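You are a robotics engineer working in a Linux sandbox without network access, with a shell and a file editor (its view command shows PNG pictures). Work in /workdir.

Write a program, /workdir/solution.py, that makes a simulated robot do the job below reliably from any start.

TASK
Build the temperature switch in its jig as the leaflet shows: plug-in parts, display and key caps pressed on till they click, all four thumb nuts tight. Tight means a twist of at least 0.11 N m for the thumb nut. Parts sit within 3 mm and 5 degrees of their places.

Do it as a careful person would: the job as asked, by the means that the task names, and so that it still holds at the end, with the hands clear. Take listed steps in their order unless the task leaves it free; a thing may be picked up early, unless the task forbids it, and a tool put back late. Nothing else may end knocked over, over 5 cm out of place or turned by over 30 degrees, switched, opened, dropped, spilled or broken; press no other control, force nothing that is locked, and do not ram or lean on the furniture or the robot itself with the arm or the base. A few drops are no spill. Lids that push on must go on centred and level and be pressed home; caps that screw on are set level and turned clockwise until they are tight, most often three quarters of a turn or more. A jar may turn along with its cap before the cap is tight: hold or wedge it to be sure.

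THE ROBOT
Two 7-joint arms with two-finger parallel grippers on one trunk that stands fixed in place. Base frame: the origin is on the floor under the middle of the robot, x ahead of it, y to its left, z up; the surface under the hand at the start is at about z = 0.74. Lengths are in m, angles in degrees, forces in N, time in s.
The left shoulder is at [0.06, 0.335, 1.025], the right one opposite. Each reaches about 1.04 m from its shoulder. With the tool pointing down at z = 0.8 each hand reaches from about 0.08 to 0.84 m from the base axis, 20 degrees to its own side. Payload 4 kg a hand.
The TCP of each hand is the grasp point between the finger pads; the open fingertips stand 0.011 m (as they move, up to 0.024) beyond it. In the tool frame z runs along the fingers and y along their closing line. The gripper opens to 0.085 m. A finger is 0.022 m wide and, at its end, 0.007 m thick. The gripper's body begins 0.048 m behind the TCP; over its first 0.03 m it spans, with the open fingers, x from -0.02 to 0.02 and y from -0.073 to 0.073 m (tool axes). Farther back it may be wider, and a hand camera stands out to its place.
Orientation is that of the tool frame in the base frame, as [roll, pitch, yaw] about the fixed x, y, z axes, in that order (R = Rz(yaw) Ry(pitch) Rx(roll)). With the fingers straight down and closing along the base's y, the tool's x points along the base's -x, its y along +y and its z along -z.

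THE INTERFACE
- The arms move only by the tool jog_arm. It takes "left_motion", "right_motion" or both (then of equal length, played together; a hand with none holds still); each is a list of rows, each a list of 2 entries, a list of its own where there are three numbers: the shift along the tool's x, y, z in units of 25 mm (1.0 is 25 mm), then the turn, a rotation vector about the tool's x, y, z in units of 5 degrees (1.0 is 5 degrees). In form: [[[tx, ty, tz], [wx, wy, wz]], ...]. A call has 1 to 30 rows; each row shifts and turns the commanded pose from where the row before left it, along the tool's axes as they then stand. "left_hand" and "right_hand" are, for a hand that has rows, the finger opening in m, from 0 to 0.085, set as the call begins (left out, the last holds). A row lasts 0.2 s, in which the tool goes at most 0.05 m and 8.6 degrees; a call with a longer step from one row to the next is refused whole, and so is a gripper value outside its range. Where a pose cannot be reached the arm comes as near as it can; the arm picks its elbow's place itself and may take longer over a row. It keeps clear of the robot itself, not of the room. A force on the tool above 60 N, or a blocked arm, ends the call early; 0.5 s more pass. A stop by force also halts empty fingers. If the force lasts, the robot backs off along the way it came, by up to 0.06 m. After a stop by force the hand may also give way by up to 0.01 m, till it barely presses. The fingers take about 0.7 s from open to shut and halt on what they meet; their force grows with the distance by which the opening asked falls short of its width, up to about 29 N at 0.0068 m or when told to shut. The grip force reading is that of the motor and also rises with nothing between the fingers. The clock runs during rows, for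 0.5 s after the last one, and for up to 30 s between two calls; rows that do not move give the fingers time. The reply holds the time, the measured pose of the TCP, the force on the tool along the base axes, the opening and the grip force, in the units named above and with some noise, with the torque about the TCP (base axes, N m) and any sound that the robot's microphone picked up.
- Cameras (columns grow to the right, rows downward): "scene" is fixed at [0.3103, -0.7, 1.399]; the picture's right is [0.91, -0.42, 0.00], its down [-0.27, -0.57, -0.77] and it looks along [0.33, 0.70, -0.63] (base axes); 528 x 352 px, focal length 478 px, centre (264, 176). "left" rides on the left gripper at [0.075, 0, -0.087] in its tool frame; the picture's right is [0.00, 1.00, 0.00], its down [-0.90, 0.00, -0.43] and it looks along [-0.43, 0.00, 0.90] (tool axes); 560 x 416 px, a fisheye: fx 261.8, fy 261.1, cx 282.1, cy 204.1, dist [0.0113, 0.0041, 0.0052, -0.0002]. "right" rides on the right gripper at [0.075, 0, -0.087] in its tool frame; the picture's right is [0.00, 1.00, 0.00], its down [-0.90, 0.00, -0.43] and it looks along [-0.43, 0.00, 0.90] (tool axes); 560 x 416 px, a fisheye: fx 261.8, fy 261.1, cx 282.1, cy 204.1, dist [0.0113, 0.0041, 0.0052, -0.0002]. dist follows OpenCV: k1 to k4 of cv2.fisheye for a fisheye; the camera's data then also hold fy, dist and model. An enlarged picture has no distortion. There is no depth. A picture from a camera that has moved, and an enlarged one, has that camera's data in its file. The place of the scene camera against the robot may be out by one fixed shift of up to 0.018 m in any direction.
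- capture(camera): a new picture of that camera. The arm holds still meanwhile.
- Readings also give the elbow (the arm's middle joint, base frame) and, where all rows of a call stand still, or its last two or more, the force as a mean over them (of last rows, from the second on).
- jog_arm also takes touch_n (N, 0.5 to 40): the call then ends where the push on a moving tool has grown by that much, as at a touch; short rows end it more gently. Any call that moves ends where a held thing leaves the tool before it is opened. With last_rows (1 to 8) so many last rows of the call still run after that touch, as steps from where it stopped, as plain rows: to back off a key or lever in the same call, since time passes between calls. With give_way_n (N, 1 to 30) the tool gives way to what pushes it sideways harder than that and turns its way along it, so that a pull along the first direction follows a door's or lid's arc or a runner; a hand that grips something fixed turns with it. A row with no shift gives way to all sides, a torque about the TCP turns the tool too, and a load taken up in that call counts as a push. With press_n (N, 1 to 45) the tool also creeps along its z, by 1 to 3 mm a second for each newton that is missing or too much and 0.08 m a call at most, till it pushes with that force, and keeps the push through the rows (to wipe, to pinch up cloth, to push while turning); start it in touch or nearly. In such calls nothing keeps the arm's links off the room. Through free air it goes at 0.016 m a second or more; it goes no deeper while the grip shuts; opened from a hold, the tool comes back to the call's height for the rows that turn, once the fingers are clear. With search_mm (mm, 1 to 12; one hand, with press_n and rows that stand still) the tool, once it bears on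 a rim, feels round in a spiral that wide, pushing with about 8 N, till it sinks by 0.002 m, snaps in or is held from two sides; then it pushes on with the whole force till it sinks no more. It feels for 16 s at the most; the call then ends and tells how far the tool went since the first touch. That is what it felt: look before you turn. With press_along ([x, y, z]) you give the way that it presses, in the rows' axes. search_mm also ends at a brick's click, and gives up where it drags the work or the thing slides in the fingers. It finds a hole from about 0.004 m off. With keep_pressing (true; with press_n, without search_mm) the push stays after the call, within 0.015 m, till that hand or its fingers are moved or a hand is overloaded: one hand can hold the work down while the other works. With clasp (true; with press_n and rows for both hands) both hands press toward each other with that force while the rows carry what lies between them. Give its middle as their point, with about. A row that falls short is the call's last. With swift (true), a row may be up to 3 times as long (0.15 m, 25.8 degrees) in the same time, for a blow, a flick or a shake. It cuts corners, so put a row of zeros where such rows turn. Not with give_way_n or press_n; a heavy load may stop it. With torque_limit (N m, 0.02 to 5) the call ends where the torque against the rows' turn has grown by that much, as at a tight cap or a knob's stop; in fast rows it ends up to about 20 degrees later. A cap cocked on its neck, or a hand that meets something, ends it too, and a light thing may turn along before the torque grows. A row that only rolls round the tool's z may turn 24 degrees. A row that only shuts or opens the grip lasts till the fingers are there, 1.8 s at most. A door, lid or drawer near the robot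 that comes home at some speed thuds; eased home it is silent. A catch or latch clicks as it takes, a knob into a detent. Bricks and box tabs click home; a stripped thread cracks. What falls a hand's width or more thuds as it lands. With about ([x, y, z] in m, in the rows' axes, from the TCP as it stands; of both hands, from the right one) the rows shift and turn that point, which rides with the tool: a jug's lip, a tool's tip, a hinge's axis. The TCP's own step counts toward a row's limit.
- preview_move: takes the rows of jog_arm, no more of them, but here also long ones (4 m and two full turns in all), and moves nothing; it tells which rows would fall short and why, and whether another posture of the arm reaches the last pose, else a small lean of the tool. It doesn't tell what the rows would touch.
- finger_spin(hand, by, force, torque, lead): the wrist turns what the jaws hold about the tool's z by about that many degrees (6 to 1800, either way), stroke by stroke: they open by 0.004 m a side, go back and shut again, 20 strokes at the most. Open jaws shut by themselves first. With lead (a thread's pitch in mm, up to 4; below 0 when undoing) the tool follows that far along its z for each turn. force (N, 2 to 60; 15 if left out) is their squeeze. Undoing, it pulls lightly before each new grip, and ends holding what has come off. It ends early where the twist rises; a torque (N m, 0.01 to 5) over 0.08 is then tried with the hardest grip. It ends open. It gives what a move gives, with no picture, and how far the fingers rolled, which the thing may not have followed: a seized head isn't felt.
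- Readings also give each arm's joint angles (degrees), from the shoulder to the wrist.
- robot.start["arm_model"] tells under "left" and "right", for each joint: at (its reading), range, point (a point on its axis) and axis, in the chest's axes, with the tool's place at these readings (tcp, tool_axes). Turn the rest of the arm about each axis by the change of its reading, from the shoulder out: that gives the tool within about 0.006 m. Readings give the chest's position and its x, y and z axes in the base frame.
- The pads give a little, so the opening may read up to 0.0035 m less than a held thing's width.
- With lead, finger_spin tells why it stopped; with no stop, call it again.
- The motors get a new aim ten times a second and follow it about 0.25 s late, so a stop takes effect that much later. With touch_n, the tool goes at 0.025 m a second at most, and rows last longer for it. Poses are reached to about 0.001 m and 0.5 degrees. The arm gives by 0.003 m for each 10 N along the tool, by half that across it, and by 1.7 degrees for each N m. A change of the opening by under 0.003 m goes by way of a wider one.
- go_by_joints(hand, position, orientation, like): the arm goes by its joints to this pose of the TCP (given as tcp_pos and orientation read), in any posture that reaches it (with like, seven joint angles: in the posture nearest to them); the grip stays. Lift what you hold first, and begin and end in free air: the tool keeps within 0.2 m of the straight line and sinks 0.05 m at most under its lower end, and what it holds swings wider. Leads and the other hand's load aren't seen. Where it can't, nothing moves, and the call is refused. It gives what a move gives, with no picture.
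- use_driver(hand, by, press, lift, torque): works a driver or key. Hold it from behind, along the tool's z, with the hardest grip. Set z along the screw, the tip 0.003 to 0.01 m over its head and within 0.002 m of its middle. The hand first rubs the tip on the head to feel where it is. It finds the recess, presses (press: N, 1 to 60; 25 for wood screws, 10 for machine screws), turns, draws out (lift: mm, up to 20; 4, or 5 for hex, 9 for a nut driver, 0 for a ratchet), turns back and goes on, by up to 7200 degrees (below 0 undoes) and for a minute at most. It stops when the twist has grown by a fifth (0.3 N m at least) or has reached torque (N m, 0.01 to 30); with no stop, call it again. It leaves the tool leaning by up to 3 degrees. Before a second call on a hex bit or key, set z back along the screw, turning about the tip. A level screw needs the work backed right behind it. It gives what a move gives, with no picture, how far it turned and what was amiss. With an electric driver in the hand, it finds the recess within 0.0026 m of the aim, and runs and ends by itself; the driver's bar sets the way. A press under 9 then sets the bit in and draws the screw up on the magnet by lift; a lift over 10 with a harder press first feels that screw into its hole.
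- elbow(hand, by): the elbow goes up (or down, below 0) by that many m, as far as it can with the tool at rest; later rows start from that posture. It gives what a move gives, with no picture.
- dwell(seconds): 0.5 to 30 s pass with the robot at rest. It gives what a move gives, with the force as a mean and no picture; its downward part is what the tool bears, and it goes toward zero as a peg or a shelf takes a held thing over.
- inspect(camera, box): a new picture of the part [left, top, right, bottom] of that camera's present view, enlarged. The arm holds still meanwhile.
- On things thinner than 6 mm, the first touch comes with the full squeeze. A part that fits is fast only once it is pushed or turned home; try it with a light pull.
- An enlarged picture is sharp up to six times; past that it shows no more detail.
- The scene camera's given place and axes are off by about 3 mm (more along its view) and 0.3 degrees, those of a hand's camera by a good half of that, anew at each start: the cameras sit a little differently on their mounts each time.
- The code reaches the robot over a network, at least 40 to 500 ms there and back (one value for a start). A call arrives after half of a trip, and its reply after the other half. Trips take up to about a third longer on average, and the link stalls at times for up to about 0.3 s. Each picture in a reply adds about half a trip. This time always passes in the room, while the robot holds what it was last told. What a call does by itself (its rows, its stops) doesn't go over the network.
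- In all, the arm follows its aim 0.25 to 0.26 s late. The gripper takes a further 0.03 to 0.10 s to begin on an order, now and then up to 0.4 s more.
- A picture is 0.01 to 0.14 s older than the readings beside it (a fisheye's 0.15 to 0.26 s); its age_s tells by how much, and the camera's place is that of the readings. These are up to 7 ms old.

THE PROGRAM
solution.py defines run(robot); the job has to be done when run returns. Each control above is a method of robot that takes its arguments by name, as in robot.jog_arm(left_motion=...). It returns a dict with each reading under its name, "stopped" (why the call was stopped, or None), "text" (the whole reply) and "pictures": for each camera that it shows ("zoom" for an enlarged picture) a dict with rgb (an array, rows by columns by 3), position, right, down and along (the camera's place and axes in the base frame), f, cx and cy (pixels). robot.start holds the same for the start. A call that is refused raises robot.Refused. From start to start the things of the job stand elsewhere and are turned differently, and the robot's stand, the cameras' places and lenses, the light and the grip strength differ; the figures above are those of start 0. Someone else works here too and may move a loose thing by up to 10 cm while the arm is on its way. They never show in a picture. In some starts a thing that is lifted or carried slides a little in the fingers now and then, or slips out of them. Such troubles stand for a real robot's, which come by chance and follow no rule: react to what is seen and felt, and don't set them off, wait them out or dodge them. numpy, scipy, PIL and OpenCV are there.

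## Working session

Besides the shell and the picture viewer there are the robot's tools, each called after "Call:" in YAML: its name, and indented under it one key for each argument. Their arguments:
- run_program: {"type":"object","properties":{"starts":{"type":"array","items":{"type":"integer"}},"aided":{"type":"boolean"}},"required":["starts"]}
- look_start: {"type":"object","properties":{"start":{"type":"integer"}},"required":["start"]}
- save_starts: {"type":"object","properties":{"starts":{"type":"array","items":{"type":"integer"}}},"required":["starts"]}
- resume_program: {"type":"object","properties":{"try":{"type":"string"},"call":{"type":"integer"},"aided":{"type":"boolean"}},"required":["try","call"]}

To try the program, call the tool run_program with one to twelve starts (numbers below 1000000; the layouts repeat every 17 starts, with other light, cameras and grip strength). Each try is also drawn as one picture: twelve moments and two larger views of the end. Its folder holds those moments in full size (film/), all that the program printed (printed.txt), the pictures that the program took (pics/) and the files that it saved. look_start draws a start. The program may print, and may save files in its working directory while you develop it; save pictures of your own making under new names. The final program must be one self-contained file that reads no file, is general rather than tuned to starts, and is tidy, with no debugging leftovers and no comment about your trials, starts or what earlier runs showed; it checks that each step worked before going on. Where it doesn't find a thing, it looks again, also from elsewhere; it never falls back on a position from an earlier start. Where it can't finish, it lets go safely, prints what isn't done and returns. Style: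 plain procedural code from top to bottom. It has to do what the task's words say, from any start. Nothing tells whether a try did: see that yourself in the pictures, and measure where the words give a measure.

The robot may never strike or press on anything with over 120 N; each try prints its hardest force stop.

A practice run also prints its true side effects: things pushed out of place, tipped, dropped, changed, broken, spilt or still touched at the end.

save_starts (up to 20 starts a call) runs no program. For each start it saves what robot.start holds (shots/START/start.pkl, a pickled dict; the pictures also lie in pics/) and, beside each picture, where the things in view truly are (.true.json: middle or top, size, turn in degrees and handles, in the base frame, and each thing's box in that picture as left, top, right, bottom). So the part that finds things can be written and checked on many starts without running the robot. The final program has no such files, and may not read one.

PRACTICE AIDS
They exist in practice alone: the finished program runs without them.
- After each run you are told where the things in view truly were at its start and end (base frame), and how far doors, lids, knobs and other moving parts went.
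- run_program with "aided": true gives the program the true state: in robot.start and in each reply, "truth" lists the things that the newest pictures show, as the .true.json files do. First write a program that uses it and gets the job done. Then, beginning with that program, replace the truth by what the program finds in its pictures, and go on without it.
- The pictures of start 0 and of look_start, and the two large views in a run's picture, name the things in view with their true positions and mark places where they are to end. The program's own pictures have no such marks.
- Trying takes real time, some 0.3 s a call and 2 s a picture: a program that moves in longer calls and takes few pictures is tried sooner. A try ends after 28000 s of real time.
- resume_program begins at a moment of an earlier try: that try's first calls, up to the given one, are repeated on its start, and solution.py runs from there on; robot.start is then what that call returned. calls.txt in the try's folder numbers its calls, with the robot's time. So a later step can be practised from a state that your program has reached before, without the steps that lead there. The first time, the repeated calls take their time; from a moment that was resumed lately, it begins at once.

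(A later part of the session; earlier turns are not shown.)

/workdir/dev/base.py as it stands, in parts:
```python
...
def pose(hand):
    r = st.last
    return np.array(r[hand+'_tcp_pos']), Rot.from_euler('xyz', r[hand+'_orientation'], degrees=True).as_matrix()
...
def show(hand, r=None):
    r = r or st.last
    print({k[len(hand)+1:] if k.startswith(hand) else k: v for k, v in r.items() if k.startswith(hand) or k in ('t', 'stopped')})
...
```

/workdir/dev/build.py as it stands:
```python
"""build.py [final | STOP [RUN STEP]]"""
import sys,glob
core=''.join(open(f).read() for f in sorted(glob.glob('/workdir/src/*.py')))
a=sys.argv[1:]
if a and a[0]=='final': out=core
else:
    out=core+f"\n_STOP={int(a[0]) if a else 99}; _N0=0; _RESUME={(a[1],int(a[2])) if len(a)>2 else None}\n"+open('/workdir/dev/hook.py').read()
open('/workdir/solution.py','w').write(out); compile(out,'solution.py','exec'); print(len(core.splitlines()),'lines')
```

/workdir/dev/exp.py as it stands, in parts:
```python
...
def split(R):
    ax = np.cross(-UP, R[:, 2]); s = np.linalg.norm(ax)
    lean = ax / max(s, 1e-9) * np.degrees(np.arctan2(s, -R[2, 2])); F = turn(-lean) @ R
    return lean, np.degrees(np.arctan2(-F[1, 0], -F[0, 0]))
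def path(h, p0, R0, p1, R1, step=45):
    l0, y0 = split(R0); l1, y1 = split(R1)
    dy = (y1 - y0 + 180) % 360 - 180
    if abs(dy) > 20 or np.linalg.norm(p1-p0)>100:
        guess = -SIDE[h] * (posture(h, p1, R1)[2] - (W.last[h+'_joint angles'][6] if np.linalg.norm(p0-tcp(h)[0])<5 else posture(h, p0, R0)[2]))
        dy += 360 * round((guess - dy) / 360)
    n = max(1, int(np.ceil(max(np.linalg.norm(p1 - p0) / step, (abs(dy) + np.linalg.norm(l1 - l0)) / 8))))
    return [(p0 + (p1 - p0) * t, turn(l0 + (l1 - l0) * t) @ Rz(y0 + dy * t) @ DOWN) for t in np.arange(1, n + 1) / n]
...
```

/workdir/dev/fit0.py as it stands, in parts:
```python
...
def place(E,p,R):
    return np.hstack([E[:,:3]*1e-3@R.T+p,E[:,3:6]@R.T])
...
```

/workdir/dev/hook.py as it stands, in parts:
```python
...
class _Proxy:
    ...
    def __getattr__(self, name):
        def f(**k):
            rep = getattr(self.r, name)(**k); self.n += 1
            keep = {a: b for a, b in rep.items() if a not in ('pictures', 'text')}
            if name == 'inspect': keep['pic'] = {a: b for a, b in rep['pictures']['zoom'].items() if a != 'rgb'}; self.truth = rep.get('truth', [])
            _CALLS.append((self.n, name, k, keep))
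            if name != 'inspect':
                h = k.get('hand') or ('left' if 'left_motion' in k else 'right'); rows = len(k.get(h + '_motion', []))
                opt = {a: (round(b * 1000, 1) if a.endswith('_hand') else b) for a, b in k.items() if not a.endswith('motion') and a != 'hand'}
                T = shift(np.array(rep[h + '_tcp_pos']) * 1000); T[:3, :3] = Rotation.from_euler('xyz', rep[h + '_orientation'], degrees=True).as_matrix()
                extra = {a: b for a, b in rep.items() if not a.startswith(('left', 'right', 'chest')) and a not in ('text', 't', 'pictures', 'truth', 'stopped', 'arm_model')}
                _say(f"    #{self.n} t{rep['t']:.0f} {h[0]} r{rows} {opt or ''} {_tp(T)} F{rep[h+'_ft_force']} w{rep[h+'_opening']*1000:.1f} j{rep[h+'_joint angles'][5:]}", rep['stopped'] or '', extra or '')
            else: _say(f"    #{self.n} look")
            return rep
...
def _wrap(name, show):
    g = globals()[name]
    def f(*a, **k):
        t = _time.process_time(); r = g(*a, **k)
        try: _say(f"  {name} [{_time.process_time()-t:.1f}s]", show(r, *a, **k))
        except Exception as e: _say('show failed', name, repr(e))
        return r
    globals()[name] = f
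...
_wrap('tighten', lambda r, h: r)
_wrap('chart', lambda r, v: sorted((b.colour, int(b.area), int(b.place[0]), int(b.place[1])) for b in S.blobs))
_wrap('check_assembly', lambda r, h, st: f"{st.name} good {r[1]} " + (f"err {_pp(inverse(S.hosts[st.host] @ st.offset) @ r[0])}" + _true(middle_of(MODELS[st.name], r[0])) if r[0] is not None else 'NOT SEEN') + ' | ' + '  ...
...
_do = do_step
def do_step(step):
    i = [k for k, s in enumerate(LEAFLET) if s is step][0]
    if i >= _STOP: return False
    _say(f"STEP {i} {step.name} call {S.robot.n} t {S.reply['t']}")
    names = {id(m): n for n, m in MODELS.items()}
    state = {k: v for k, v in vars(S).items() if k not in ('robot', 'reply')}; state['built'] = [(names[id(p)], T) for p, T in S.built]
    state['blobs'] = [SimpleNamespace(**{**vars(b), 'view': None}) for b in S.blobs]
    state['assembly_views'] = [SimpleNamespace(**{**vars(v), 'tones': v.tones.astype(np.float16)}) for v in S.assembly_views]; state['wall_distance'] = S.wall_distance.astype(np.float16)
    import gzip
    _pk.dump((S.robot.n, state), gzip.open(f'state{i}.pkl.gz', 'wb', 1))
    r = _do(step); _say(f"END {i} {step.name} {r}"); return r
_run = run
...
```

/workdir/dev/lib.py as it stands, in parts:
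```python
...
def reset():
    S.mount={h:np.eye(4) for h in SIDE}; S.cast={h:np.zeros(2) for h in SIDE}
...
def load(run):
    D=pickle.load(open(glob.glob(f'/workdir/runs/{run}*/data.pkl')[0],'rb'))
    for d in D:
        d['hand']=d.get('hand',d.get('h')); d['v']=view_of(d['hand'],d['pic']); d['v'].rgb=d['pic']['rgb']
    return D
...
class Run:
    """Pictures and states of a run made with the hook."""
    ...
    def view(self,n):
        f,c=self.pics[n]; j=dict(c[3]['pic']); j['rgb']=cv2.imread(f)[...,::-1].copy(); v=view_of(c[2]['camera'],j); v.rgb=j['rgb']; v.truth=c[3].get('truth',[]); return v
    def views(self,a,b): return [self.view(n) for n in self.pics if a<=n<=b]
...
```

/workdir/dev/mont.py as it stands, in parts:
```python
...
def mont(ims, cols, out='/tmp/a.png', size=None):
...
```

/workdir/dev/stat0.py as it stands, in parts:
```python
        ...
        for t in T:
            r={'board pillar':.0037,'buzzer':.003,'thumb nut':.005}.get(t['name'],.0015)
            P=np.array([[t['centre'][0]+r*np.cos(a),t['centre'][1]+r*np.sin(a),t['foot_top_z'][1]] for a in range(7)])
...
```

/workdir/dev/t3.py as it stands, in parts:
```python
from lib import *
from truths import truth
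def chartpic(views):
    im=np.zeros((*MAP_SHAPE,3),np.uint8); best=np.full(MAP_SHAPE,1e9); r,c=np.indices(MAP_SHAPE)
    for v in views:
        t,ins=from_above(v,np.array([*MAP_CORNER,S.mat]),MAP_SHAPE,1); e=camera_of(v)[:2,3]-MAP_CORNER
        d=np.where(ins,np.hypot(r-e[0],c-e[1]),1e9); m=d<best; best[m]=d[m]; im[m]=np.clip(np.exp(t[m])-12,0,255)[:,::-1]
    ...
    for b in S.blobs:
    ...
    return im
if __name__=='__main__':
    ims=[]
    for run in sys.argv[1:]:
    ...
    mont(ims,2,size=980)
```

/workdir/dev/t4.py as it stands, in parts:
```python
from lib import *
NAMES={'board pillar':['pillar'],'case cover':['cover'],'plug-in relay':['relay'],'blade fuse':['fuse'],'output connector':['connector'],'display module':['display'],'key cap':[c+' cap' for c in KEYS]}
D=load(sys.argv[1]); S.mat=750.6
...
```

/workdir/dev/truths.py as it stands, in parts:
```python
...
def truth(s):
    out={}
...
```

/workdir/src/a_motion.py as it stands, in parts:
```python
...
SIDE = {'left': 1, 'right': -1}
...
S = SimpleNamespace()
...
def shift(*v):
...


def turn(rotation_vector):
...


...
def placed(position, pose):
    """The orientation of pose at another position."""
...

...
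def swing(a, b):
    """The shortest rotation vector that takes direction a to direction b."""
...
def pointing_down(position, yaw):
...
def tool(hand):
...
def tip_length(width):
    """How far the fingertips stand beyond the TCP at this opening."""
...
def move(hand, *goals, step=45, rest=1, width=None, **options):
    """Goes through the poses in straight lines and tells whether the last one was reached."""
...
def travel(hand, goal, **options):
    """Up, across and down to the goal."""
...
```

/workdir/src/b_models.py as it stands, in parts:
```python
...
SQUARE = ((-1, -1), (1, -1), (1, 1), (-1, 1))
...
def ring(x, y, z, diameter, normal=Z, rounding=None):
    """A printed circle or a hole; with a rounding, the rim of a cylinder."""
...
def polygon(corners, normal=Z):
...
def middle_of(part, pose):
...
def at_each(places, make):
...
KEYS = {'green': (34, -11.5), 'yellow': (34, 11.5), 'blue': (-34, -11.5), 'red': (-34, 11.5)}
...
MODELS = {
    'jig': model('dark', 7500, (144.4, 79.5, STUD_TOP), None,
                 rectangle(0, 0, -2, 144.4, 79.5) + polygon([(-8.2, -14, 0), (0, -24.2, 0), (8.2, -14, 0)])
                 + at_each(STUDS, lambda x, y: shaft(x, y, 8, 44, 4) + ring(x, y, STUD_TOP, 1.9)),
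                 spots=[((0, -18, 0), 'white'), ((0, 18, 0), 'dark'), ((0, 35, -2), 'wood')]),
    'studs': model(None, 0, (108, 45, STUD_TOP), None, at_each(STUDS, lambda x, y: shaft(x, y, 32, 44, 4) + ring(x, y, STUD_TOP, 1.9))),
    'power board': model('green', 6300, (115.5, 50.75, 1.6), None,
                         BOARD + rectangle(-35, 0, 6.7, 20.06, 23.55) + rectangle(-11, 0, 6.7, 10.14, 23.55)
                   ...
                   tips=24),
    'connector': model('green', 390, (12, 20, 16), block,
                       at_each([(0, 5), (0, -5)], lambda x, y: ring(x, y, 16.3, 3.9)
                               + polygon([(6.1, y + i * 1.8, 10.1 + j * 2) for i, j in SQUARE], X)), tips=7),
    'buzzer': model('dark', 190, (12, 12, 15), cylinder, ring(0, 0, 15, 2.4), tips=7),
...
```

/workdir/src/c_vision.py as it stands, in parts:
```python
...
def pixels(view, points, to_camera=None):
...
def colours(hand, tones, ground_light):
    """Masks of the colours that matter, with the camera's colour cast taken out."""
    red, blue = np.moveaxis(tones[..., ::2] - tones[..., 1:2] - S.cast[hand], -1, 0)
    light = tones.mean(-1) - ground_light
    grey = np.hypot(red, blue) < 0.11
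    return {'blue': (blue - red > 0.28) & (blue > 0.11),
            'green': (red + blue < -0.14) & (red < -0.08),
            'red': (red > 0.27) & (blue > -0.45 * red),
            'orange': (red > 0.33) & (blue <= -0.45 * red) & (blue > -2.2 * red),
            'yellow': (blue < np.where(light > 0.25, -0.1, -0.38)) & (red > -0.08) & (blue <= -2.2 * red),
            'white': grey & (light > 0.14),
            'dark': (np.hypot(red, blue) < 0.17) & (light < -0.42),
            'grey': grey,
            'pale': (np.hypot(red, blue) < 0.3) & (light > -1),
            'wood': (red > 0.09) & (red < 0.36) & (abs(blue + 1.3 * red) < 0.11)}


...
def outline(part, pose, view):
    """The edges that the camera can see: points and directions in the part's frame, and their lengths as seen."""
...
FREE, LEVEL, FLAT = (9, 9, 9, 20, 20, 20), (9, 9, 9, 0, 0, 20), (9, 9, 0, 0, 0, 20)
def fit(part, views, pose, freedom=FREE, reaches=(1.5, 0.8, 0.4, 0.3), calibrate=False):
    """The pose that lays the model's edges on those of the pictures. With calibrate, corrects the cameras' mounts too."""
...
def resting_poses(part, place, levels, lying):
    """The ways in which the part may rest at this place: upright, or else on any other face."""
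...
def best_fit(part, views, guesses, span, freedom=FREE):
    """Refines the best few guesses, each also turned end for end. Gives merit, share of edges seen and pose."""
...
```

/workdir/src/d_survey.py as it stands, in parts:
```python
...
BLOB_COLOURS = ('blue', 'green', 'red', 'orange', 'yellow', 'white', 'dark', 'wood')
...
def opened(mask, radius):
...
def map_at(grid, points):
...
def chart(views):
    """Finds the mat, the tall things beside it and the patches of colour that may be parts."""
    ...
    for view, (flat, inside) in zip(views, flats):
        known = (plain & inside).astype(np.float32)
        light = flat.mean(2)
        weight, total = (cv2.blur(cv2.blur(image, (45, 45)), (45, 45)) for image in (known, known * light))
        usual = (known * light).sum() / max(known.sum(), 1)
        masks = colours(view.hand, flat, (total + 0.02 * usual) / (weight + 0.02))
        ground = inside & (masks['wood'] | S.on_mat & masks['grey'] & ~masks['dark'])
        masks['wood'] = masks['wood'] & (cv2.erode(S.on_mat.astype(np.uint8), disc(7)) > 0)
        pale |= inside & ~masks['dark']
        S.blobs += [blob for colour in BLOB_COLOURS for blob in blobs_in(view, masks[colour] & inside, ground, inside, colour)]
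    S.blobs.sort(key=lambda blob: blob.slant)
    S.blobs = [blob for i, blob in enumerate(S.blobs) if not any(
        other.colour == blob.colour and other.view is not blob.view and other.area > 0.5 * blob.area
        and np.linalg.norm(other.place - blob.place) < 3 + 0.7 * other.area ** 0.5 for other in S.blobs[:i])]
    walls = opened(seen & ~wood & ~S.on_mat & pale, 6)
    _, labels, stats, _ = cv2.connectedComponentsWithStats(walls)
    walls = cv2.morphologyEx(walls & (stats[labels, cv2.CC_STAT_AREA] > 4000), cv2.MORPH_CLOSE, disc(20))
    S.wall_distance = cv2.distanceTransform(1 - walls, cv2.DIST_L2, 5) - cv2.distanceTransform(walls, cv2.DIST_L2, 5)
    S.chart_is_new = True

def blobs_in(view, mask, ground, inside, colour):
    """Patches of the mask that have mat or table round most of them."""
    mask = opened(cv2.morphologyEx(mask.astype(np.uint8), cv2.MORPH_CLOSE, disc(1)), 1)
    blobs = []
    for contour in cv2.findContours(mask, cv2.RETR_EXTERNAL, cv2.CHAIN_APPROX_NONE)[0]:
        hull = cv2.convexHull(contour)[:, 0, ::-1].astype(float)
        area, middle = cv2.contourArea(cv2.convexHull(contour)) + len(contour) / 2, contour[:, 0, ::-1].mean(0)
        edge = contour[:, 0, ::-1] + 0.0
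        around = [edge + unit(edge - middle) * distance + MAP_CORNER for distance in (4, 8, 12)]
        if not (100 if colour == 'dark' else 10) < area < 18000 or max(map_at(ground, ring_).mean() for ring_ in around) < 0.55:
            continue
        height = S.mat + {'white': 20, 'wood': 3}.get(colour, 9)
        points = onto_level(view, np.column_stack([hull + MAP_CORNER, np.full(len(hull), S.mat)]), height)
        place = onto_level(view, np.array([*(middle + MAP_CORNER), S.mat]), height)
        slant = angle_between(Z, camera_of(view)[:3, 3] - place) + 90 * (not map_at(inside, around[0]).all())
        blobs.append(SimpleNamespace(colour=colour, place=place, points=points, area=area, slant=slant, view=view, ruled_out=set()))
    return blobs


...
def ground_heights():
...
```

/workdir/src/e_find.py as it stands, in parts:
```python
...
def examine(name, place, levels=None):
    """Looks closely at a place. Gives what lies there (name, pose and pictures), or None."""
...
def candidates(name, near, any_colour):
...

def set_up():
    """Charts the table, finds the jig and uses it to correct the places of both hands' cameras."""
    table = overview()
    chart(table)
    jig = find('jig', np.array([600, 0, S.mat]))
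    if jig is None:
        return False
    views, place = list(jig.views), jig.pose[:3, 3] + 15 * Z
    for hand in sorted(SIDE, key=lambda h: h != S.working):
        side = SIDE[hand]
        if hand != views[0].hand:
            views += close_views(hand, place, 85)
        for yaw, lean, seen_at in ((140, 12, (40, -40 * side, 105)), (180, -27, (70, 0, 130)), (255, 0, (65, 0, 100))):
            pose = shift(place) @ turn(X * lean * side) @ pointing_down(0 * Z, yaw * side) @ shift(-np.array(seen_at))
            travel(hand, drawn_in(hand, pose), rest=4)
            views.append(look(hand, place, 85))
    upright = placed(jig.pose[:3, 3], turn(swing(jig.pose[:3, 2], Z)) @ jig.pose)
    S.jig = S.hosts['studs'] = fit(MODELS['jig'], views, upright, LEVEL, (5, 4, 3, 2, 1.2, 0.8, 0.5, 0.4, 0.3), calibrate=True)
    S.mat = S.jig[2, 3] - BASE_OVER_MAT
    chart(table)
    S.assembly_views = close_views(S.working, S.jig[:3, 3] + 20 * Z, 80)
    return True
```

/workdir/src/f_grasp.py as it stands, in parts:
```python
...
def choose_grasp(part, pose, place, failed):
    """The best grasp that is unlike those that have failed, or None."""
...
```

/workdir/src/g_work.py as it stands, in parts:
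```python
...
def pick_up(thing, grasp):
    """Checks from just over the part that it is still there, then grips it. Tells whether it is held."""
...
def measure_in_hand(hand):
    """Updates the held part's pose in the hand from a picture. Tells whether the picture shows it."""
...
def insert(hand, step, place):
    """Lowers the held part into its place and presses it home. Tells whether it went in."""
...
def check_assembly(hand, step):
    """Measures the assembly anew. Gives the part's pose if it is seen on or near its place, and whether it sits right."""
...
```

View /tmp/a.png

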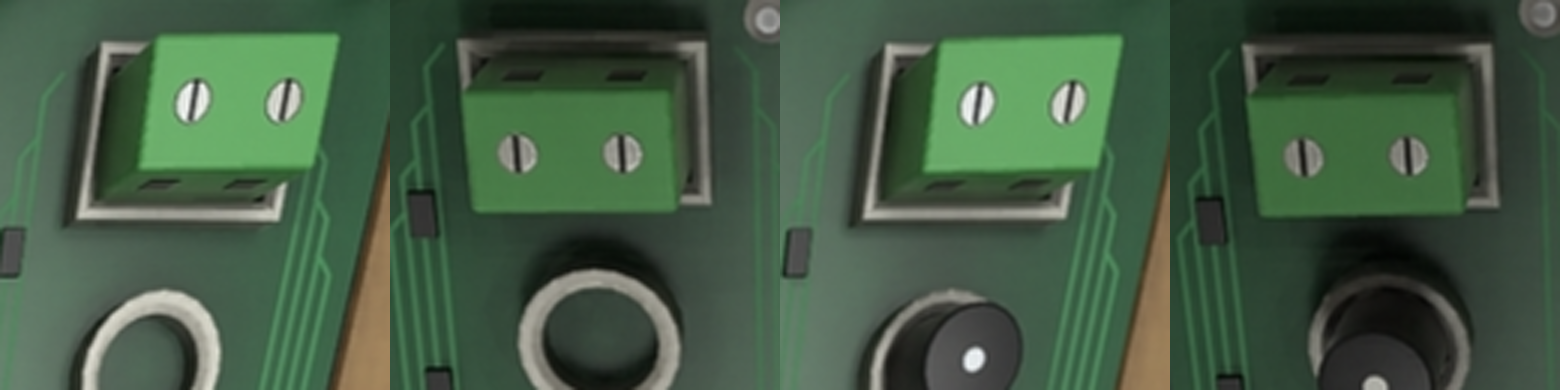

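```bash
cd /workdir && python3 - <<'EOF'
import re
def sub(f,a,b):
    s=open(f).read(); assert s.count(a)==1,(f,a,s.count(a)); open(f,'w').write(s.replace(a,b))
sub('src/b_models.py',"""                       at_each([(0, 5), (0, -5)], lambda x, y: ring(x, y, 16.3, 3.9)
                               + polygon([(6.1, y + i * 1.8, 10.1 + j * 2) for i, j in SQUARE], X)), tips=7),""",
"""                       ring(0, 5, 16.3, 3.9) + ring(0, -5, 16.3, 3.9)
                       + at_each(SQUARE, lambda x, y: polygon([(6.1 * x, 5 * y + 1.8 * i, 10.1 + 2 * j) for i, j in SQUARE], x * X)),
                       tips=7, either_way=True),""")
sub('src/d_survey.py',"""        pale |= inside & ~masks['dark']
""","""        pale |= inside & ~masks['dark']
        masks['dark'] = opened(masks['dark'], 3) | opened(sharply_outlined(flat) & masks['dim'], 4)
""")
sub('src/d_survey.py',"""def blobs_in(""",'''def sharply_outlined(flat):
    """All but the large smooth areas. Unlike shadows, things have a sharp outline."""
    smooth = np.linalg.norm(np.gradient(flat, axis=(0, 1)), axis=(0, 3)) < 0.075
    _, labels, stats, _ = cv2.connectedComponentsWithStats(smooth.astype(np.uint8), connectivity=4)
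    return ~smooth | (stats[labels, cv2.CC_STAT_AREA] < 400)


def blobs_in(''')
sub('src/c_vision.py',"""            'grey': grey,
""","""            'dim': (np.hypot(red, blue) < 0.14) & (cv2.medianBlur(light.astype(np.float32), 5) < 0.02),
            'grey': grey,
""")
sub('src/e_find.py',"""    upright = placed(jig.pose[:3, 3], turn(swing(jig.pose[:3, 2], Z)) @ jig.pose)
    S.jig = S.hosts['studs'] = fit(MODELS['jig'], views, upright, LEVEL, (5, 4, 3, 2, 1.2, 0.8, 0.5, 0.4, 0.3), calibrate=True)
""","""    upright = placed(jig.pose[:3, 3], turn(swing(jig.pose[:3, 2], Z)) @ jig.pose)
    upright[2, 3] = feel_height(S.working, upright)
    S.jig = S.hosts['studs'] = fit(MODELS['jig'], views, upright, FLAT, (5, 4, 3, 2, 1.2, 0.8, 0.5, 0.4, 0.3), calibrate=True)
""")
sub('src/e_find.py',"""def set_up():""",'''def feel_height(hand, surface):
    """Touches a level surface with the shut fingers, which tells its height better than the pictures do."""
    goal = pointing_down(surface[:3, 3] + Z * tip_length(0), 90 * SIDE[hand])
    travel(hand, shift(Z * 7) @ goal, width=0, step=25, rest=2)
    move(hand, shift(-Z * 7) @ goal, step=1, touch_n=3)
    return tool(hand)[2, 3] - tip_length(0)


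def set_up():''')
sub('dev/hook.py',"""    if i >= _STOP: return False
""","")
sub('dev/hook.py',"""    r = _do(step);""","""    if i >= _STOP: return False
    r = _do(step);""")
sub('dev/hook.py',"""_wrap('chart', lambda r, v: sorted((b.colour, int(b.area), int(b.place[0]), int(b.place[1])) for b in S.blobs))""","""_wrap('chart', lambda r, v: ' '.join(sorted(f"{b.colour[:3]}{b.area:.0f}({b.place[0]:.0f},{b.place[1]:.0f})" for b in S.blobs if b.colour != 'wood')))""")
sub('dev/hook.py',"""rep['stopped'] or '', extra or '')""","""extra or '', (rep['stopped'] or '').replace('the force on the tool changed by as much as was asked', 'TOUCH').split('; the commanded')[0])""")
EOF
cat > dev/t5.py <<'EOF'
"""survey check: which true parts have a candidate blob, and which blobs are false"""
from t3 import *
NAME={'board pillar':'pillar','case cover':'cover','plug-in relay':'relay','blade fuse':'fuse','output connector':'connector','display module':'display','thumb nut':'nut'}
def report(label,V,T):
    chart(V); S.jig=None; out=[]
    for t in T:
        P=np.array(t['centre'])*1000; names=[c+' cap' for c in KEYS] if t['name']=='key cap' else [NAME.get(t['name'],t['name'])]
        hit=[(n,k,b) for n in names for k,b in enumerate(candidates(n,np.array([600,0,750]),False)) if np.linalg.norm(b.place[:2]-P[:2])<(30 if MODELS[n].large else 12)]
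        if not hit: out.append(f"MISS {t['name']}{P[:2]}")
        elif min(k for _,k,_ in hit)>(3 if names==['pillar'] else 0): out.append(f"{hit[0][0]} rank {hit[0][1]}")
    print(label,'; '.join(out),'|',' '.join(f"{n}:{[int(b.area) for b in candidates(n,np.array([600,0,750]),False)]}" for n in('buzzer','fuse','nut','pillar','jig')))
if __name__=='__main__':
    for run,s in [('013_start%d'%s,s) for s in(0,3,5,6,7,9)]+[('015',3)]:
        reset(); S.mat=750.6; report(run,[d['v'] for d in load(run)[:8]],truth(s))
    R=Run('016')
    for a,b in((1,14),(92,103),(126,137)):
        reset(); S.mat=750.6; report('016',R.views(a,b),[t for t in truth(8) if a==1 or t['name'] not in('power board','output connector')])
EOF
cd dev && python3 t5.py
```

```text
013_start0 buzzer rank 4; yellow cap rank 1 | buzzer:[172, 206, 235, 250, 298, 486, 558] fuse:[123] nut:[201, 198, 193, 172, 158] pillar:[93, 93, 93, 95, 115, 185] jig:[7676, 11081]
013_start3 buzzer rank 5; yellow cap rank 1 | buzzer:[216, 171, 149, 133, 276, 305, 117, 105, 445, 582] fuse:[148] nut:[187, 217, 216, 203, 108] pillar:[90, 93, 92, 109, 51, 42, 35] jig:[7450, 10620]
013_start5 buzzer rank 11 | buzzer:[159, 228, 143, 146, 150, 127, 122, 122, 120, 351, 102, 382] fuse:[67] nut:[218, 206, 194, 199, 147] pillar:[89, 89, 87, 66] jig:[7491, 11495]
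013_start6 buzzer rank 8; yellow cap rank 1 | buzzer:[205, 197, 241, 180, 145, 113, 109, 400, 398, 395, 478, 530] fuse:[201] nut:[203, 203, 209, 153, 120] pillar:[90, 93, 95, 86] jig:[7579, 9890]
013_start7 pillar rank 5; buzzer rank 3; yellow cap rank 1 | buzzer:[196, 175, 126, 124] fuse:[149] nut:[200, 189, 195, 159, 123] pillar:[81, 88, 83, 45, 36, 33, 25] jig:[7358, 10574]
013_start9 buzzer rank 7; yellow cap rank 4 | buzzer:[191, 201, 202, 259, 269, 110, 111, 355, 374] fuse:[43] nut:[194, 197, 192, 199, 106] pillar:[85, 89, 93, 90, 57, 164, 174, 25] jig:[7333, 11923]
015 buzzer rank 5; yellow cap rank 1 | buzzer:[211, 189, 155, 120, 277, 319, 340, 103, 492] fuse:[149] nut:[187, 207, 221, 194, 107] pillar:[89, 91, 81, 110, 57, 157, 42, 40] jig:[7489, 10851]
016 buzzer rank 3 | buzzer:[217, 199, 160, 343, 702] fuse:[209] nut:[202, 191, 219, 156, 128] pillar:[89, 94, 92, 76, 40] jig:[7451, 10750]
016 buzzer rank 8 | buzzer:[219, 216, 155, 146, 146, 149, 125, 125, 344, 384, 379] fuse:[202] nut:[199, 184, 222, 159, 128] pillar:[92, 93, 81, 93, 42, 37] jig:[10745]
016 buzzer rank 6 | buzzer:[206, 177, 208, 185, 168, 123, 311, 369, 577] fuse:[152] nut:[227, 200, 219, 188, 157] pillar:[87, 95, 87, 93, 97, 67] jig:[11601]
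```

```bash
cd /workdir && python3 - <<'EOF'
def sub(f,a,b):
    s=open(f).read(); assert s.count(a)==1,(f,a,s.count(a)); open(f,'w').write(s.replace(a,b))
open('/workdir/dev/ed.py','w').write('''def sub(f,a,b):
    f=f if '/' in f else [x for x in __import__('glob').glob('/workdir/src/*.py') if x.split('/')[-1].startswith(f)][0]
    s=open(f).read(); assert s.count(a)==1,(f,a,s.count(a)); open(f,'w').write(s.replace(a,b))
''')
EOF
cat > /tmp/q.py <<'EOF'
import sys; sys.path.insert(0,'/workdir/dev')
from t5 import *
def like(part,b):
    t=time.time()
    lev=[float(map_at(ground_heights(),b.place))]
    r=[best_fit(part,[b.view],resting_poses(part,b.place,lev,ly),7,FLAT)[1] for ly in (False,True)]
    return r
ims=[]
for run,s in [('013_start%d'%s,s) for s in(0,3,5,6,7,9)]+[('016',8)]:
    reset(); S.mat=750.6; V=[d['v'] for d in load(run)[:8]] if s!=8 else Run('016').views(1,14); chart(V); S.jig=None
    P=[np.array(t['centre'])*1000 for t in truth(s) if t['name']=='buzzer'][0]; o=[]
    C=candidates('buzzer',P,False)
    for b in C:
        l=like(MODELS['buzzer'],b); o.append(f"{'*' if np.linalg.norm(b.place[:2]-P[:2])<12 else ''}{b.area:.0f}:{l[0]:.2f}/{l[1]:.2f}")
    for b in (C+C[-1:]*12)[:12]:
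        im=b.view.rgb[...,::-1].copy(); cv2.polylines(im,[pixels(b.view,b.points).astype(np.int32)],True,(255,0,255),1)
        ims.append(cv2.resize(cv2.getRectSubPix(im,(64,64),tuple(pixels(b.view,b.place).astype(float))),(100,100)))
    print(run,' '.join(o))
mont(ims,12)
EOF
python3 /tmp/q.py
```

```text
013_start0 206:0.00/0.35 172:0.00/0.51 236:0.00/0.00 250:0.00/0.48 *298:0.79/0.78 486:0.00/0.49 558:0.00/0.00
013_start3 216:0.00/0.00 171:0.00/0.00 149:0.63/0.44 133:0.00/0.00 276:0.20/0.00 *306:0.77/0.74 117:0.62/0.00 105:0.00/0.46 445:0.40/0.45 582:0.00/0.00
013_start5 159:0.00/0.54 144:0.00/0.00 228:0.00/0.00 150:0.44/0.68 146:0.00/0.37 128:0.00/0.48 120:0.00/0.45 122:0.00/0.00 122:0.00/0.00 351:0.00/0.00 *382:0.79/0.77 102:0.00/0.00
013_start6 206:0.00/0.00 198:0.00/0.00 145:0.00/0.00 242:0.00/0.00 180:0.00/0.00 114:0.00/0.00 109:0.64/0.00 *398:0.83/0.80 400:0.29/0.38 396:0.00/0.60 478:0.45/0.37 530:0.38/0.52
013_start7 196:0.00/0.00 176:0.30/0.36 *124:0.41/0.51 126:0.00/0.00
013_start9 192:0.00/0.00 202:0.44/0.62 202:0.00/0.00 259:0.00/0.00 270:0.00/0.38 110:0.00/0.00 *355:0.90/0.90 111:0.00/0.48 374:0.00/0.40
016 160:0.00/0.36 218:0.00/0.00 200:0.00/0.46 *344:0.86/0.84 702:0.00/0.00
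```

View /tmp/a.png

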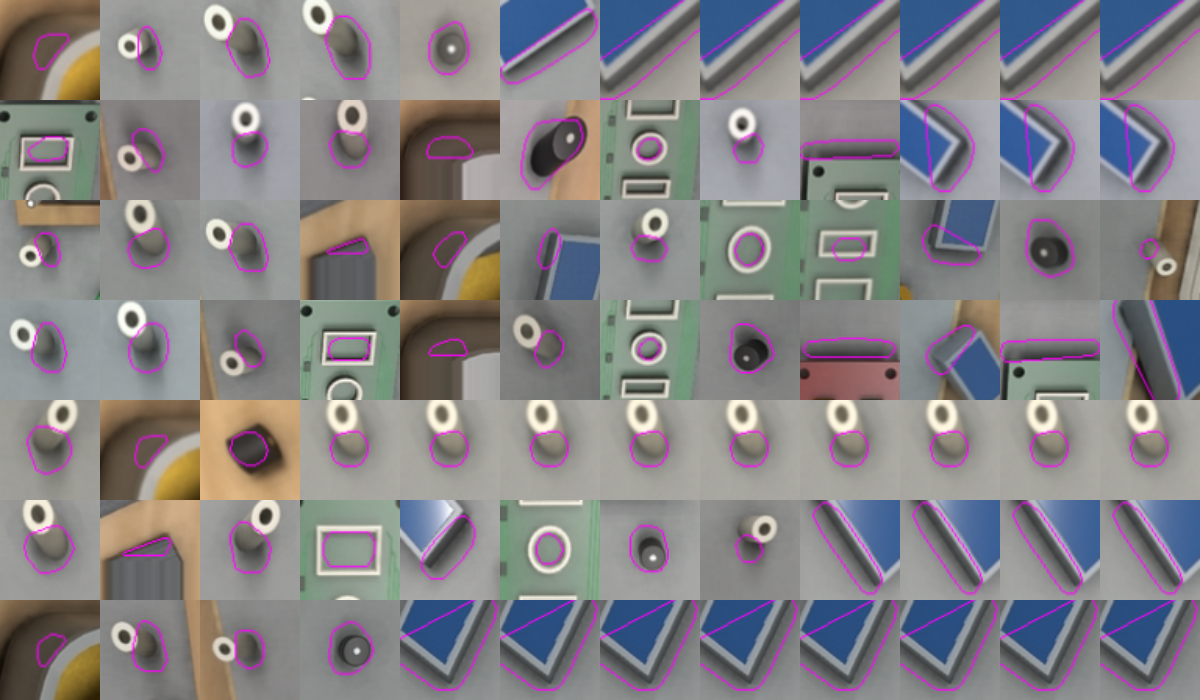

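```bash
cd /workdir && python3 - <<'EOF'
import sys; sys.path.insert(0,'dev')
from ed import sub
sub('d_',"""        masks['dark'] = opened(masks['dark'], 3) | opened(sharply_outlined(flat) & masks['dim'], 4)
        S.blobs += [blob for colour in BLOB_COLOURS for blob in blobs_in(view, masks[colour] & inside, ground, inside, colour)]
""","""        masks['dark'] = opened(masks['dark'], 3)
        S.blobs += [blob for colour in BLOB_COLOURS for blob in blobs_in(view, masks[colour] & inside, ground, inside, colour)]
        shining = opened(sharply_outlined(flat) & masks['dim'], 4) & inside
        S.blobs += [blob for blob in blobs_in(view, shining, ground, inside, 'dark') if likeness(MODELS['buzzer'], blob) > 0.68]
""")
sub('d_',"""def covers(""",'''def likeness(part, blob):
    """The share of the edges of the upright part that the patch's picture shows."""
    if part.large or blob.view is None:
        return 0.7
    return best_fit(part, [blob.view], resting_poses(part, blob.place, [map_at(ground_heights(), blob.place)], False), 7, FLAT)[1]


def covers(''')
sub('d_',"""    S.blobs.append(SimpleNamespace(colour=part.colour, place=middle_of(part, pose), points=points, area=part.area, ruled_out=set()))""",
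"""    S.blobs.append(SimpleNamespace(colour=part.colour, place=middle_of(part, pose), points=points, area=part.area, view=None,
                                   ruled_out=set()))""")
sub('e_',"""    return sorted(blobs, key=lambda blob: max(abs(np.log(blob.area / part.area)), 0.15) + (blob.colour != part.colour)
                  + np.linalg.norm(blob.place - near) / 3000)""","""    return sorted(blobs, key=lambda blob: max(abs(np.log(blob.area / part.area)), 0.3) + (blob.colour != part.colour)
                  - 2 * min(likeness(part, blob), 0.7) + np.linalg.norm(blob.place - near) / 3000)""")
EOF
cd dev && time python3 t5.py; cd ..; python3 dev/build.py
```

```text
013_start0 cover rank 1 | buzzer:[298, 206] fuse:[123] nut:[158, 198, 193, 201, 172] pillar:[93, 93, 93, 95, 115, 185] jig:[7659, 11081]
013_start3 cover rank 1 | buzzer:[144, 306, 276] fuse:[148] nut:[187, 217, 216, 203, 108] pillar:[90, 93, 92, 109, 35, 51, 42] jig:[7391, 10502]
013_start5 cover rank 1 | buzzer:[131, 382, 150, 146] fuse:[67] nut:[218, 194, 199, 206, 147] pillar:[89, 89, 87, 66] jig:[7458, 11495]
013_start6  | buzzer:[171, 398, 356, 180] fuse:[201] nut:[153, 203, 203, 209, 120] pillar:[90, 93, 95, 86] jig:[7492, 9982]
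013_start7 pillar rank 4 | buzzer:[124, 175, 162] fuse:[149] nut:[159, 195, 200, 189, 123] pillar:[81, 88, 83, 45, 33, 36, 25] jig:[7316, 10574]
013_start9  | buzzer:[355, 202] fuse:[43] nut:[197, 192, 194, 199, 106] pillar:[85, 89, 93, 90, 57, 164, 174, 25] jig:[7316, 11923]
015 pillar rank 7; MISS case cover[755. 230.] | buzzer:[143, 319, 277] fuse:[149] nut:[187, 207, 221, 194, 107] pillar:[91, 81, 110, 157, 57, 40, 42, 89] jig:[7425]
016 cover rank 1 | buzzer:[343, 160] fuse:[209] nut:[191, 156, 202, 219, 128] pillar:[89, 94, 76, 92, 40] jig:[7449, 10750]
016  | buzzer:[344, 149] fuse:[202] nut:[184, 159, 199, 222, 128] pillar:[92, 93, 81, 93, 42, 37] jig:[10745]
016 buzzer rank 1 | buzzer:[177, 311] fuse:[152] nut:[200, 188, 219, 227, 157] pillar:[87, 95, 87, 93, 97, 67] jig:[11601]
1253 lines
real	0m45.362s
user	0m45.339s
sys	0m0.727s
```

```bash
cd /workdir && python3 - <<'EOF'
import sys; sys.path.insert(0,'dev')
from ed import sub
sub('d_',"""        masks['dark'] = opened(masks['dark'], 3)
""","")
EOF
python3 dev/build.py; cat > dev/show.sh <<'EOF'
#!/bin/bash
# show.sh RUN [from-step [to-step]] : full log of steps; without steps only the summary lines
f=$(ls -d /workdir/runs/$1*/ | head -1)log.txt
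if [ -z "$2" ]; then grep -E '^(STEP|END.*False|Trace)|^  (set_up|examine.*NONE|choose_grasp.*(FETCH|NONE)|pick_up.*False|measure_in_hand.*False|insert.*\] False|tighten|check_assembly.*False|chart)|Error' $f | cut -c1-${W:-130} | awk '/^STEP/{printf "%s[%s %s c%s t%d]", (p?" ":""), $2, $3, $(NF-2), $NF; p=1; next} {if(p)print ""; p=0; print} END{print ""}'
else awk -v a=$2 -v b=${3:-$2} '/^STEP/{on=($2>=a&&$2<=b)} on' $f | grep -v ' look$' | cut -c1-${W:-200}; fi
EOF
chmod +x dev/show.sh
```

```text
1252 lines
```

Call:
run_program:
  starts: [25,13,10,1]
  aided: true

```text
start 25: the program ran to its end; ended at 2053 s after 827 calls; force stops 0; side effects: none; picture: runs/017_start25/film.png
truly, at the start (base frame, m): power board middle [0.58, 0.13, 0.763], turned -90.0 degrees; board pillar middle [0.721, -0.095, 0.762], turned 131.0 degrees; board pillar middle [0.494, -0.098, 0.762], turned 47.0 degrees; board pillar middle [0.537, -0.059, 0.762], turned -138.0 degrees; board pillar middle [0.53, -0.032, 0.762], turned -145.0 degrees; display board middle [0.664, 0.13, 0.765], turned -90.0 degrees; case cover middle [0.755, 0.13, 0.771], turned -90.0 degrees; plug-in relay middle [0.695, 0.295, 0.759], turned -29.0 degrees; blade fuse middle [0.763, 0.246, 0.76], turned -42.0 degrees; buzzer middle [0.594, 0.314, 0.758], turned -68.0 degrees; output connector middle [0.575, 0.216, 0.759], turned 147.0 degrees; display module middle [0.68, -0.035, 0.757], turned 57.0 degrees; key cap middle [0.516, -0.157, 0.757], turned 64.0 degrees; key cap middle [0.596, -0.127, 0.757], turned -156.0 degrees; key cap middle [0.755, -0.257, 0.757], turned -25.0 degrees; key cap middle [0.499, 0.077, 0.757], turned 28.0 degrees
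truly, at the end (base frame, m): power board middle [0.59, -0.028, 0.765], turned -90.0 degrees; board pillar middle [0.61, 0.023, 0.775], turned 150.0 degrees; board pillar middle [0.569, -0.081, 0.775], turned 41.0 degrees; board pillar middle [0.61, -0.081, 0.775], turned -91.0 degrees; board pillar middle [0.569, 0.023, 0.775], turned -68.0 degrees; display board middle [0.589, -0.029, 0.79], turned -90.0 degrees; case cover middle [0.59, -0.03, 0.777], turned -90.0 degrees; plug-in relay middle [0.59, 0.007, 0.772], turned -90.0 degrees; blade fuse middle [0.59, -0.017, 0.773], turned -89.0 degrees; buzzer middle [0.59, -0.039, 0.771], turned -137.0 degrees; output connector middle [0.59, -0.063, 0.772], turned 90.0 degrees; display module middle [0.589, -0.029, 0.793], turned 90.0 degrees; key cap middle [0.601, 0.005, 0.797], turned 107.0 degrees; key cap middle [0.578, 0.005, 0.797], turned -104.0 degrees; key cap middle [0.601, -0.063, 0.797], turned 18.0 degrees; key cap middle [0.578, -0.063, 0.797], turned -4.0 degrees
Not done: nut, nut, nut, nut

start 13: the program ran to its end; ended at 2153 s after 874 calls; force stops 0; side effects: none; picture: runs/017_start13/film.png
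truly, at the start (base frame, m): power board middle [0.58, 0.18, 0.763], turned -90.0 degrees; board pillar middle [0.651, -0.32, 0.762], turned 114.0 degrees; board pillar middle [0.576, -0.077, 0.762], turned -114.0 degrees; board pillar middle [0.651, -0.011, 0.762], turned 99.0 degrees; board pillar middle [0.715, -0.115, 0.762], turned -171.0 degrees; display board middle [0.664, 0.18, 0.765], turned -90.0 degrees; case cover middle [0.755, 0.18, 0.771], turned -90.0 degrees; plug-in relay middle [0.51, 0.136, 0.759], turned -174.0 degrees; blade fuse middle [0.816, 0.254, 0.749], turned 31.0 degrees; buzzer middle [0.588, 0.38, 0.758], turned -45.0 degrees; output connector middle [0.74, 0.345, 0.759], turned -119.0 degrees; display module middle [0.561, -0.123, 0.757], turned 3.0 degrees; key cap middle [0.738, 0.07, 0.757], turned 90.0 degrees; key cap middle [0.732, -0.186, 0.757], turned 58.0 degrees; key cap middle [0.673, -0.179, 0.757], turned -155.0 degrees; key cap middle [0.688, -0.003, 0.757], turned 133.0 degrees
truly, at the end (base frame, m): power board middle [0.59, 0.02, 0.765], turned -90.0 degrees; board pillar middle [0.57, -0.032, 0.775], turned 143.0 degrees; board pillar middle [0.571, 0.072, 0.775], turned -24.0 degrees; board pillar middle [0.61, -0.033, 0.775], turned 97.0 degrees; board pillar middle [0.611, 0.072, 0.775], turned -150.0 degrees; display board middle [0.591, 0.019, 0.79], turned -90.0 degrees; case cover middle [0.59, 0.02, 0.777], turned -90.0 degrees; plug-in relay middle [0.59, 0.055, 0.772], turned -91.0 degrees; blade fuse middle [0.59, 0.031, 0.773], turned -91.0 degrees; buzzer middle [0.59, 0.009, 0.771], turned -116.0 degrees; output connector middle [0.59, -0.015, 0.772], turned 89.0 degrees; display module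 middle [0.591, 0.019, 0.793], turned 90.0 degrees; key cap middle [0.602, 0.053, 0.797], turned 51.0 degrees; key cap middle [0.579, 0.053, 0.797], turned 141.0 degrees; key cap middle [0.602, -0.015, 0.797], turned -90.0 degrees; key cap middle [0.579, -0.015, 0.797], turned 94.0 degrees
Not done: nut, nut, nut

start 10: the program ran to its end; ended at 1457 s after 827 calls; force stops 0; side effects: none; picture: runs/017_start10/film.png
truly, at the start (base frame, m): power board middle [0.58, 0.08, 0.763], turned -90.0 degrees; board pillar middle [0.706, -0.311, 0.762], turned 65.0 degrees; board pillar middle [0.647, -0.126, 0.762], turned -32.0 degrees; board pillar middle [0.547, 0.0, 0.762], turned -18.0 degrees; board pillar middle [0.616, -0.4, 0.762], turned 119.0 degrees; display board middle [0.664, 0.08, 0.765], turned -90.0 degrees; case cover middle [0.755, 0.08, 0.771], turned -90.0 degrees; plug-in relay middle [0.662, 0.276, 0.759], turned 141.0 degrees; blade fuse middle [0.51, 0.107, 0.76], turned -135.0 degrees; buzzer middle [0.683, 0.19, 0.758], turned -177.0 degrees; output connector middle [0.517, -0.013, 0.759], turned 97.0 degrees; display module middle [0.765, -0.249, 0.757], turned 33.0 degrees; key cap middle [0.667, -0.063, 0.757], turned 160.0 degrees; key cap middle [0.569, -0.29, 0.757], turned 165.0 degrees; key cap middle [0.575, -0.26, 0.757], turned 153.0 degrees; key cap middle [0.504, -0.23, 0.757], turned -5.0 degrees
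truly, at the end (base frame, m): power board middle [0.59, -0.08, 0.765], turned -90.0 degrees; board pillar middle [0.61, -0.027, 0.775], turned 94.0 degrees; board pillar middle [0.611, -0.131, 0.775], turned -115.0 degrees; board pillar middle [0.57, -0.028, 0.775], turned 68.0 degrees; board pillar middle [0.57, -0.131, 0.775], turned 152.0 degrees; display board middle [0.59, -0.079, 0.79], turned -90.0 degrees; case cover middle [0.591, -0.079, 0.777], turned -90.0 degrees; blade fuse middle [0.59, -0.069, 0.773], turned -90.0 degrees; buzzer middle [0.59, -0.091, 0.771], turned 69.0 degrees; output connector middle [0.59, -0.115, 0.772], turned 89.0 degrees; display module middle [0.59, -0.079, 0.793], turned 90.0 degrees; key cap middle [0.578, -0.045, 0.797], turned -145.0 degrees; key cap middle [0.602, -0.113, 0.797], turned -30.0 degrees; key cap middle [0.579, -0.113, 0.797], turned 43.0 degrees; thumb nut middle [0.707, -0.429, 0.756], turned -18.0 degrees; thumb nut middle [0.679, -0.141, 0.758], turned -60.0 degrees
Not done: nut, nut, nut, nut

start 1: the program ran to its end; ended at 1154 s after 536 calls; force stops 0; side effects: none; picture: runs/017_start1/film.png
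truly, at the start (base frame, m): power board middle [0.58, 0.23, 0.763], turned -90.0 degrees; board pillar middle [0.486, -0.032, 0.762], turned 159.0 degrees; board pillar middle [0.765, 0.074, 0.762], turned -21.0 degrees; board pillar middle [0.593, -0.194, 0.762], turned 88.0 degrees; board pillar middle [0.591, -0.225, 0.762], turned -176.0 degrees; display board middle [0.664, 0.23, 0.765], turned -90.0 degrees; case cover middle [0.756, 0.353, 0.771], turned 15.0 degrees; plug-in relay middle [0.587, 0.419, 0.759], turned 97.0 degrees; blade fuse middle [0.727, 0.201, 0.76], turned 94.0 degrees; buzzer middle [0.667, -0.005, 0.758], turned -75.0 degrees; output connector middle [0.722, 0.127, 0.759], turned 77.0 degrees; display module middle [0.548, -0.047, 0.757], turned -114.0 degrees; key cap middle [0.809, -0.204, 0.746], turned 127.0 degrees; key cap middle [0.516, 0.217, 0.757], turned 146.0 degrees; key cap middle [0.59, -0.139, 0.757], turned -13.0 degrees; key cap middle [0.716, -0.182, 0.757], turned 54.0 degrees
truly, at the end (base frame, m): power board middle [0.591, 0.069, 0.765], turned -90.0 degrees; board pillar middle [0.57, 0.121, 0.775], turned -117.0 degrees; board pillar middle [0.611, 0.017, 0.775], turned 66.0 degrees; board pillar middle [0.611, 0.121, 0.775], turned -172.0 degrees; board pillar middle [0.57, 0.018, 0.775], turned -145.0 degrees; display board middle [0.508, 0.069, 0.759], turned -20.0 degrees; case cover middle [0.756, 0.353, 0.771], turned 15.0 degrees; plug-in relay middle [0.591, 0.104, 0.772], turned -90.0 degrees; blade fuse middle [0.591, 0.08, 0.773], turned 90.0 degrees; buzzer middle [0.591, 0.058, 0.771], turned -119.0 degrees; output connector middle [0.591, 0.034, 0.772], turned 90.0 degrees; display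 module middle [0.548, -0.047, 0.757], turned -114.0 degrees; key cap middle [0.809, -0.204, 0.746], turned 127.0 degrees; key cap middle [0.516, 0.217, 0.757], turned 146.0 degrees; key cap middle [0.59, -0.139, 0.757], turned -13.0 degrees; key cap middle [0.524, -0.042, 0.756], turned -98.0 degrees
Not done: green cap, yellow cap, blue cap, red cap, display, cover, nut, nut, nut, nut
```

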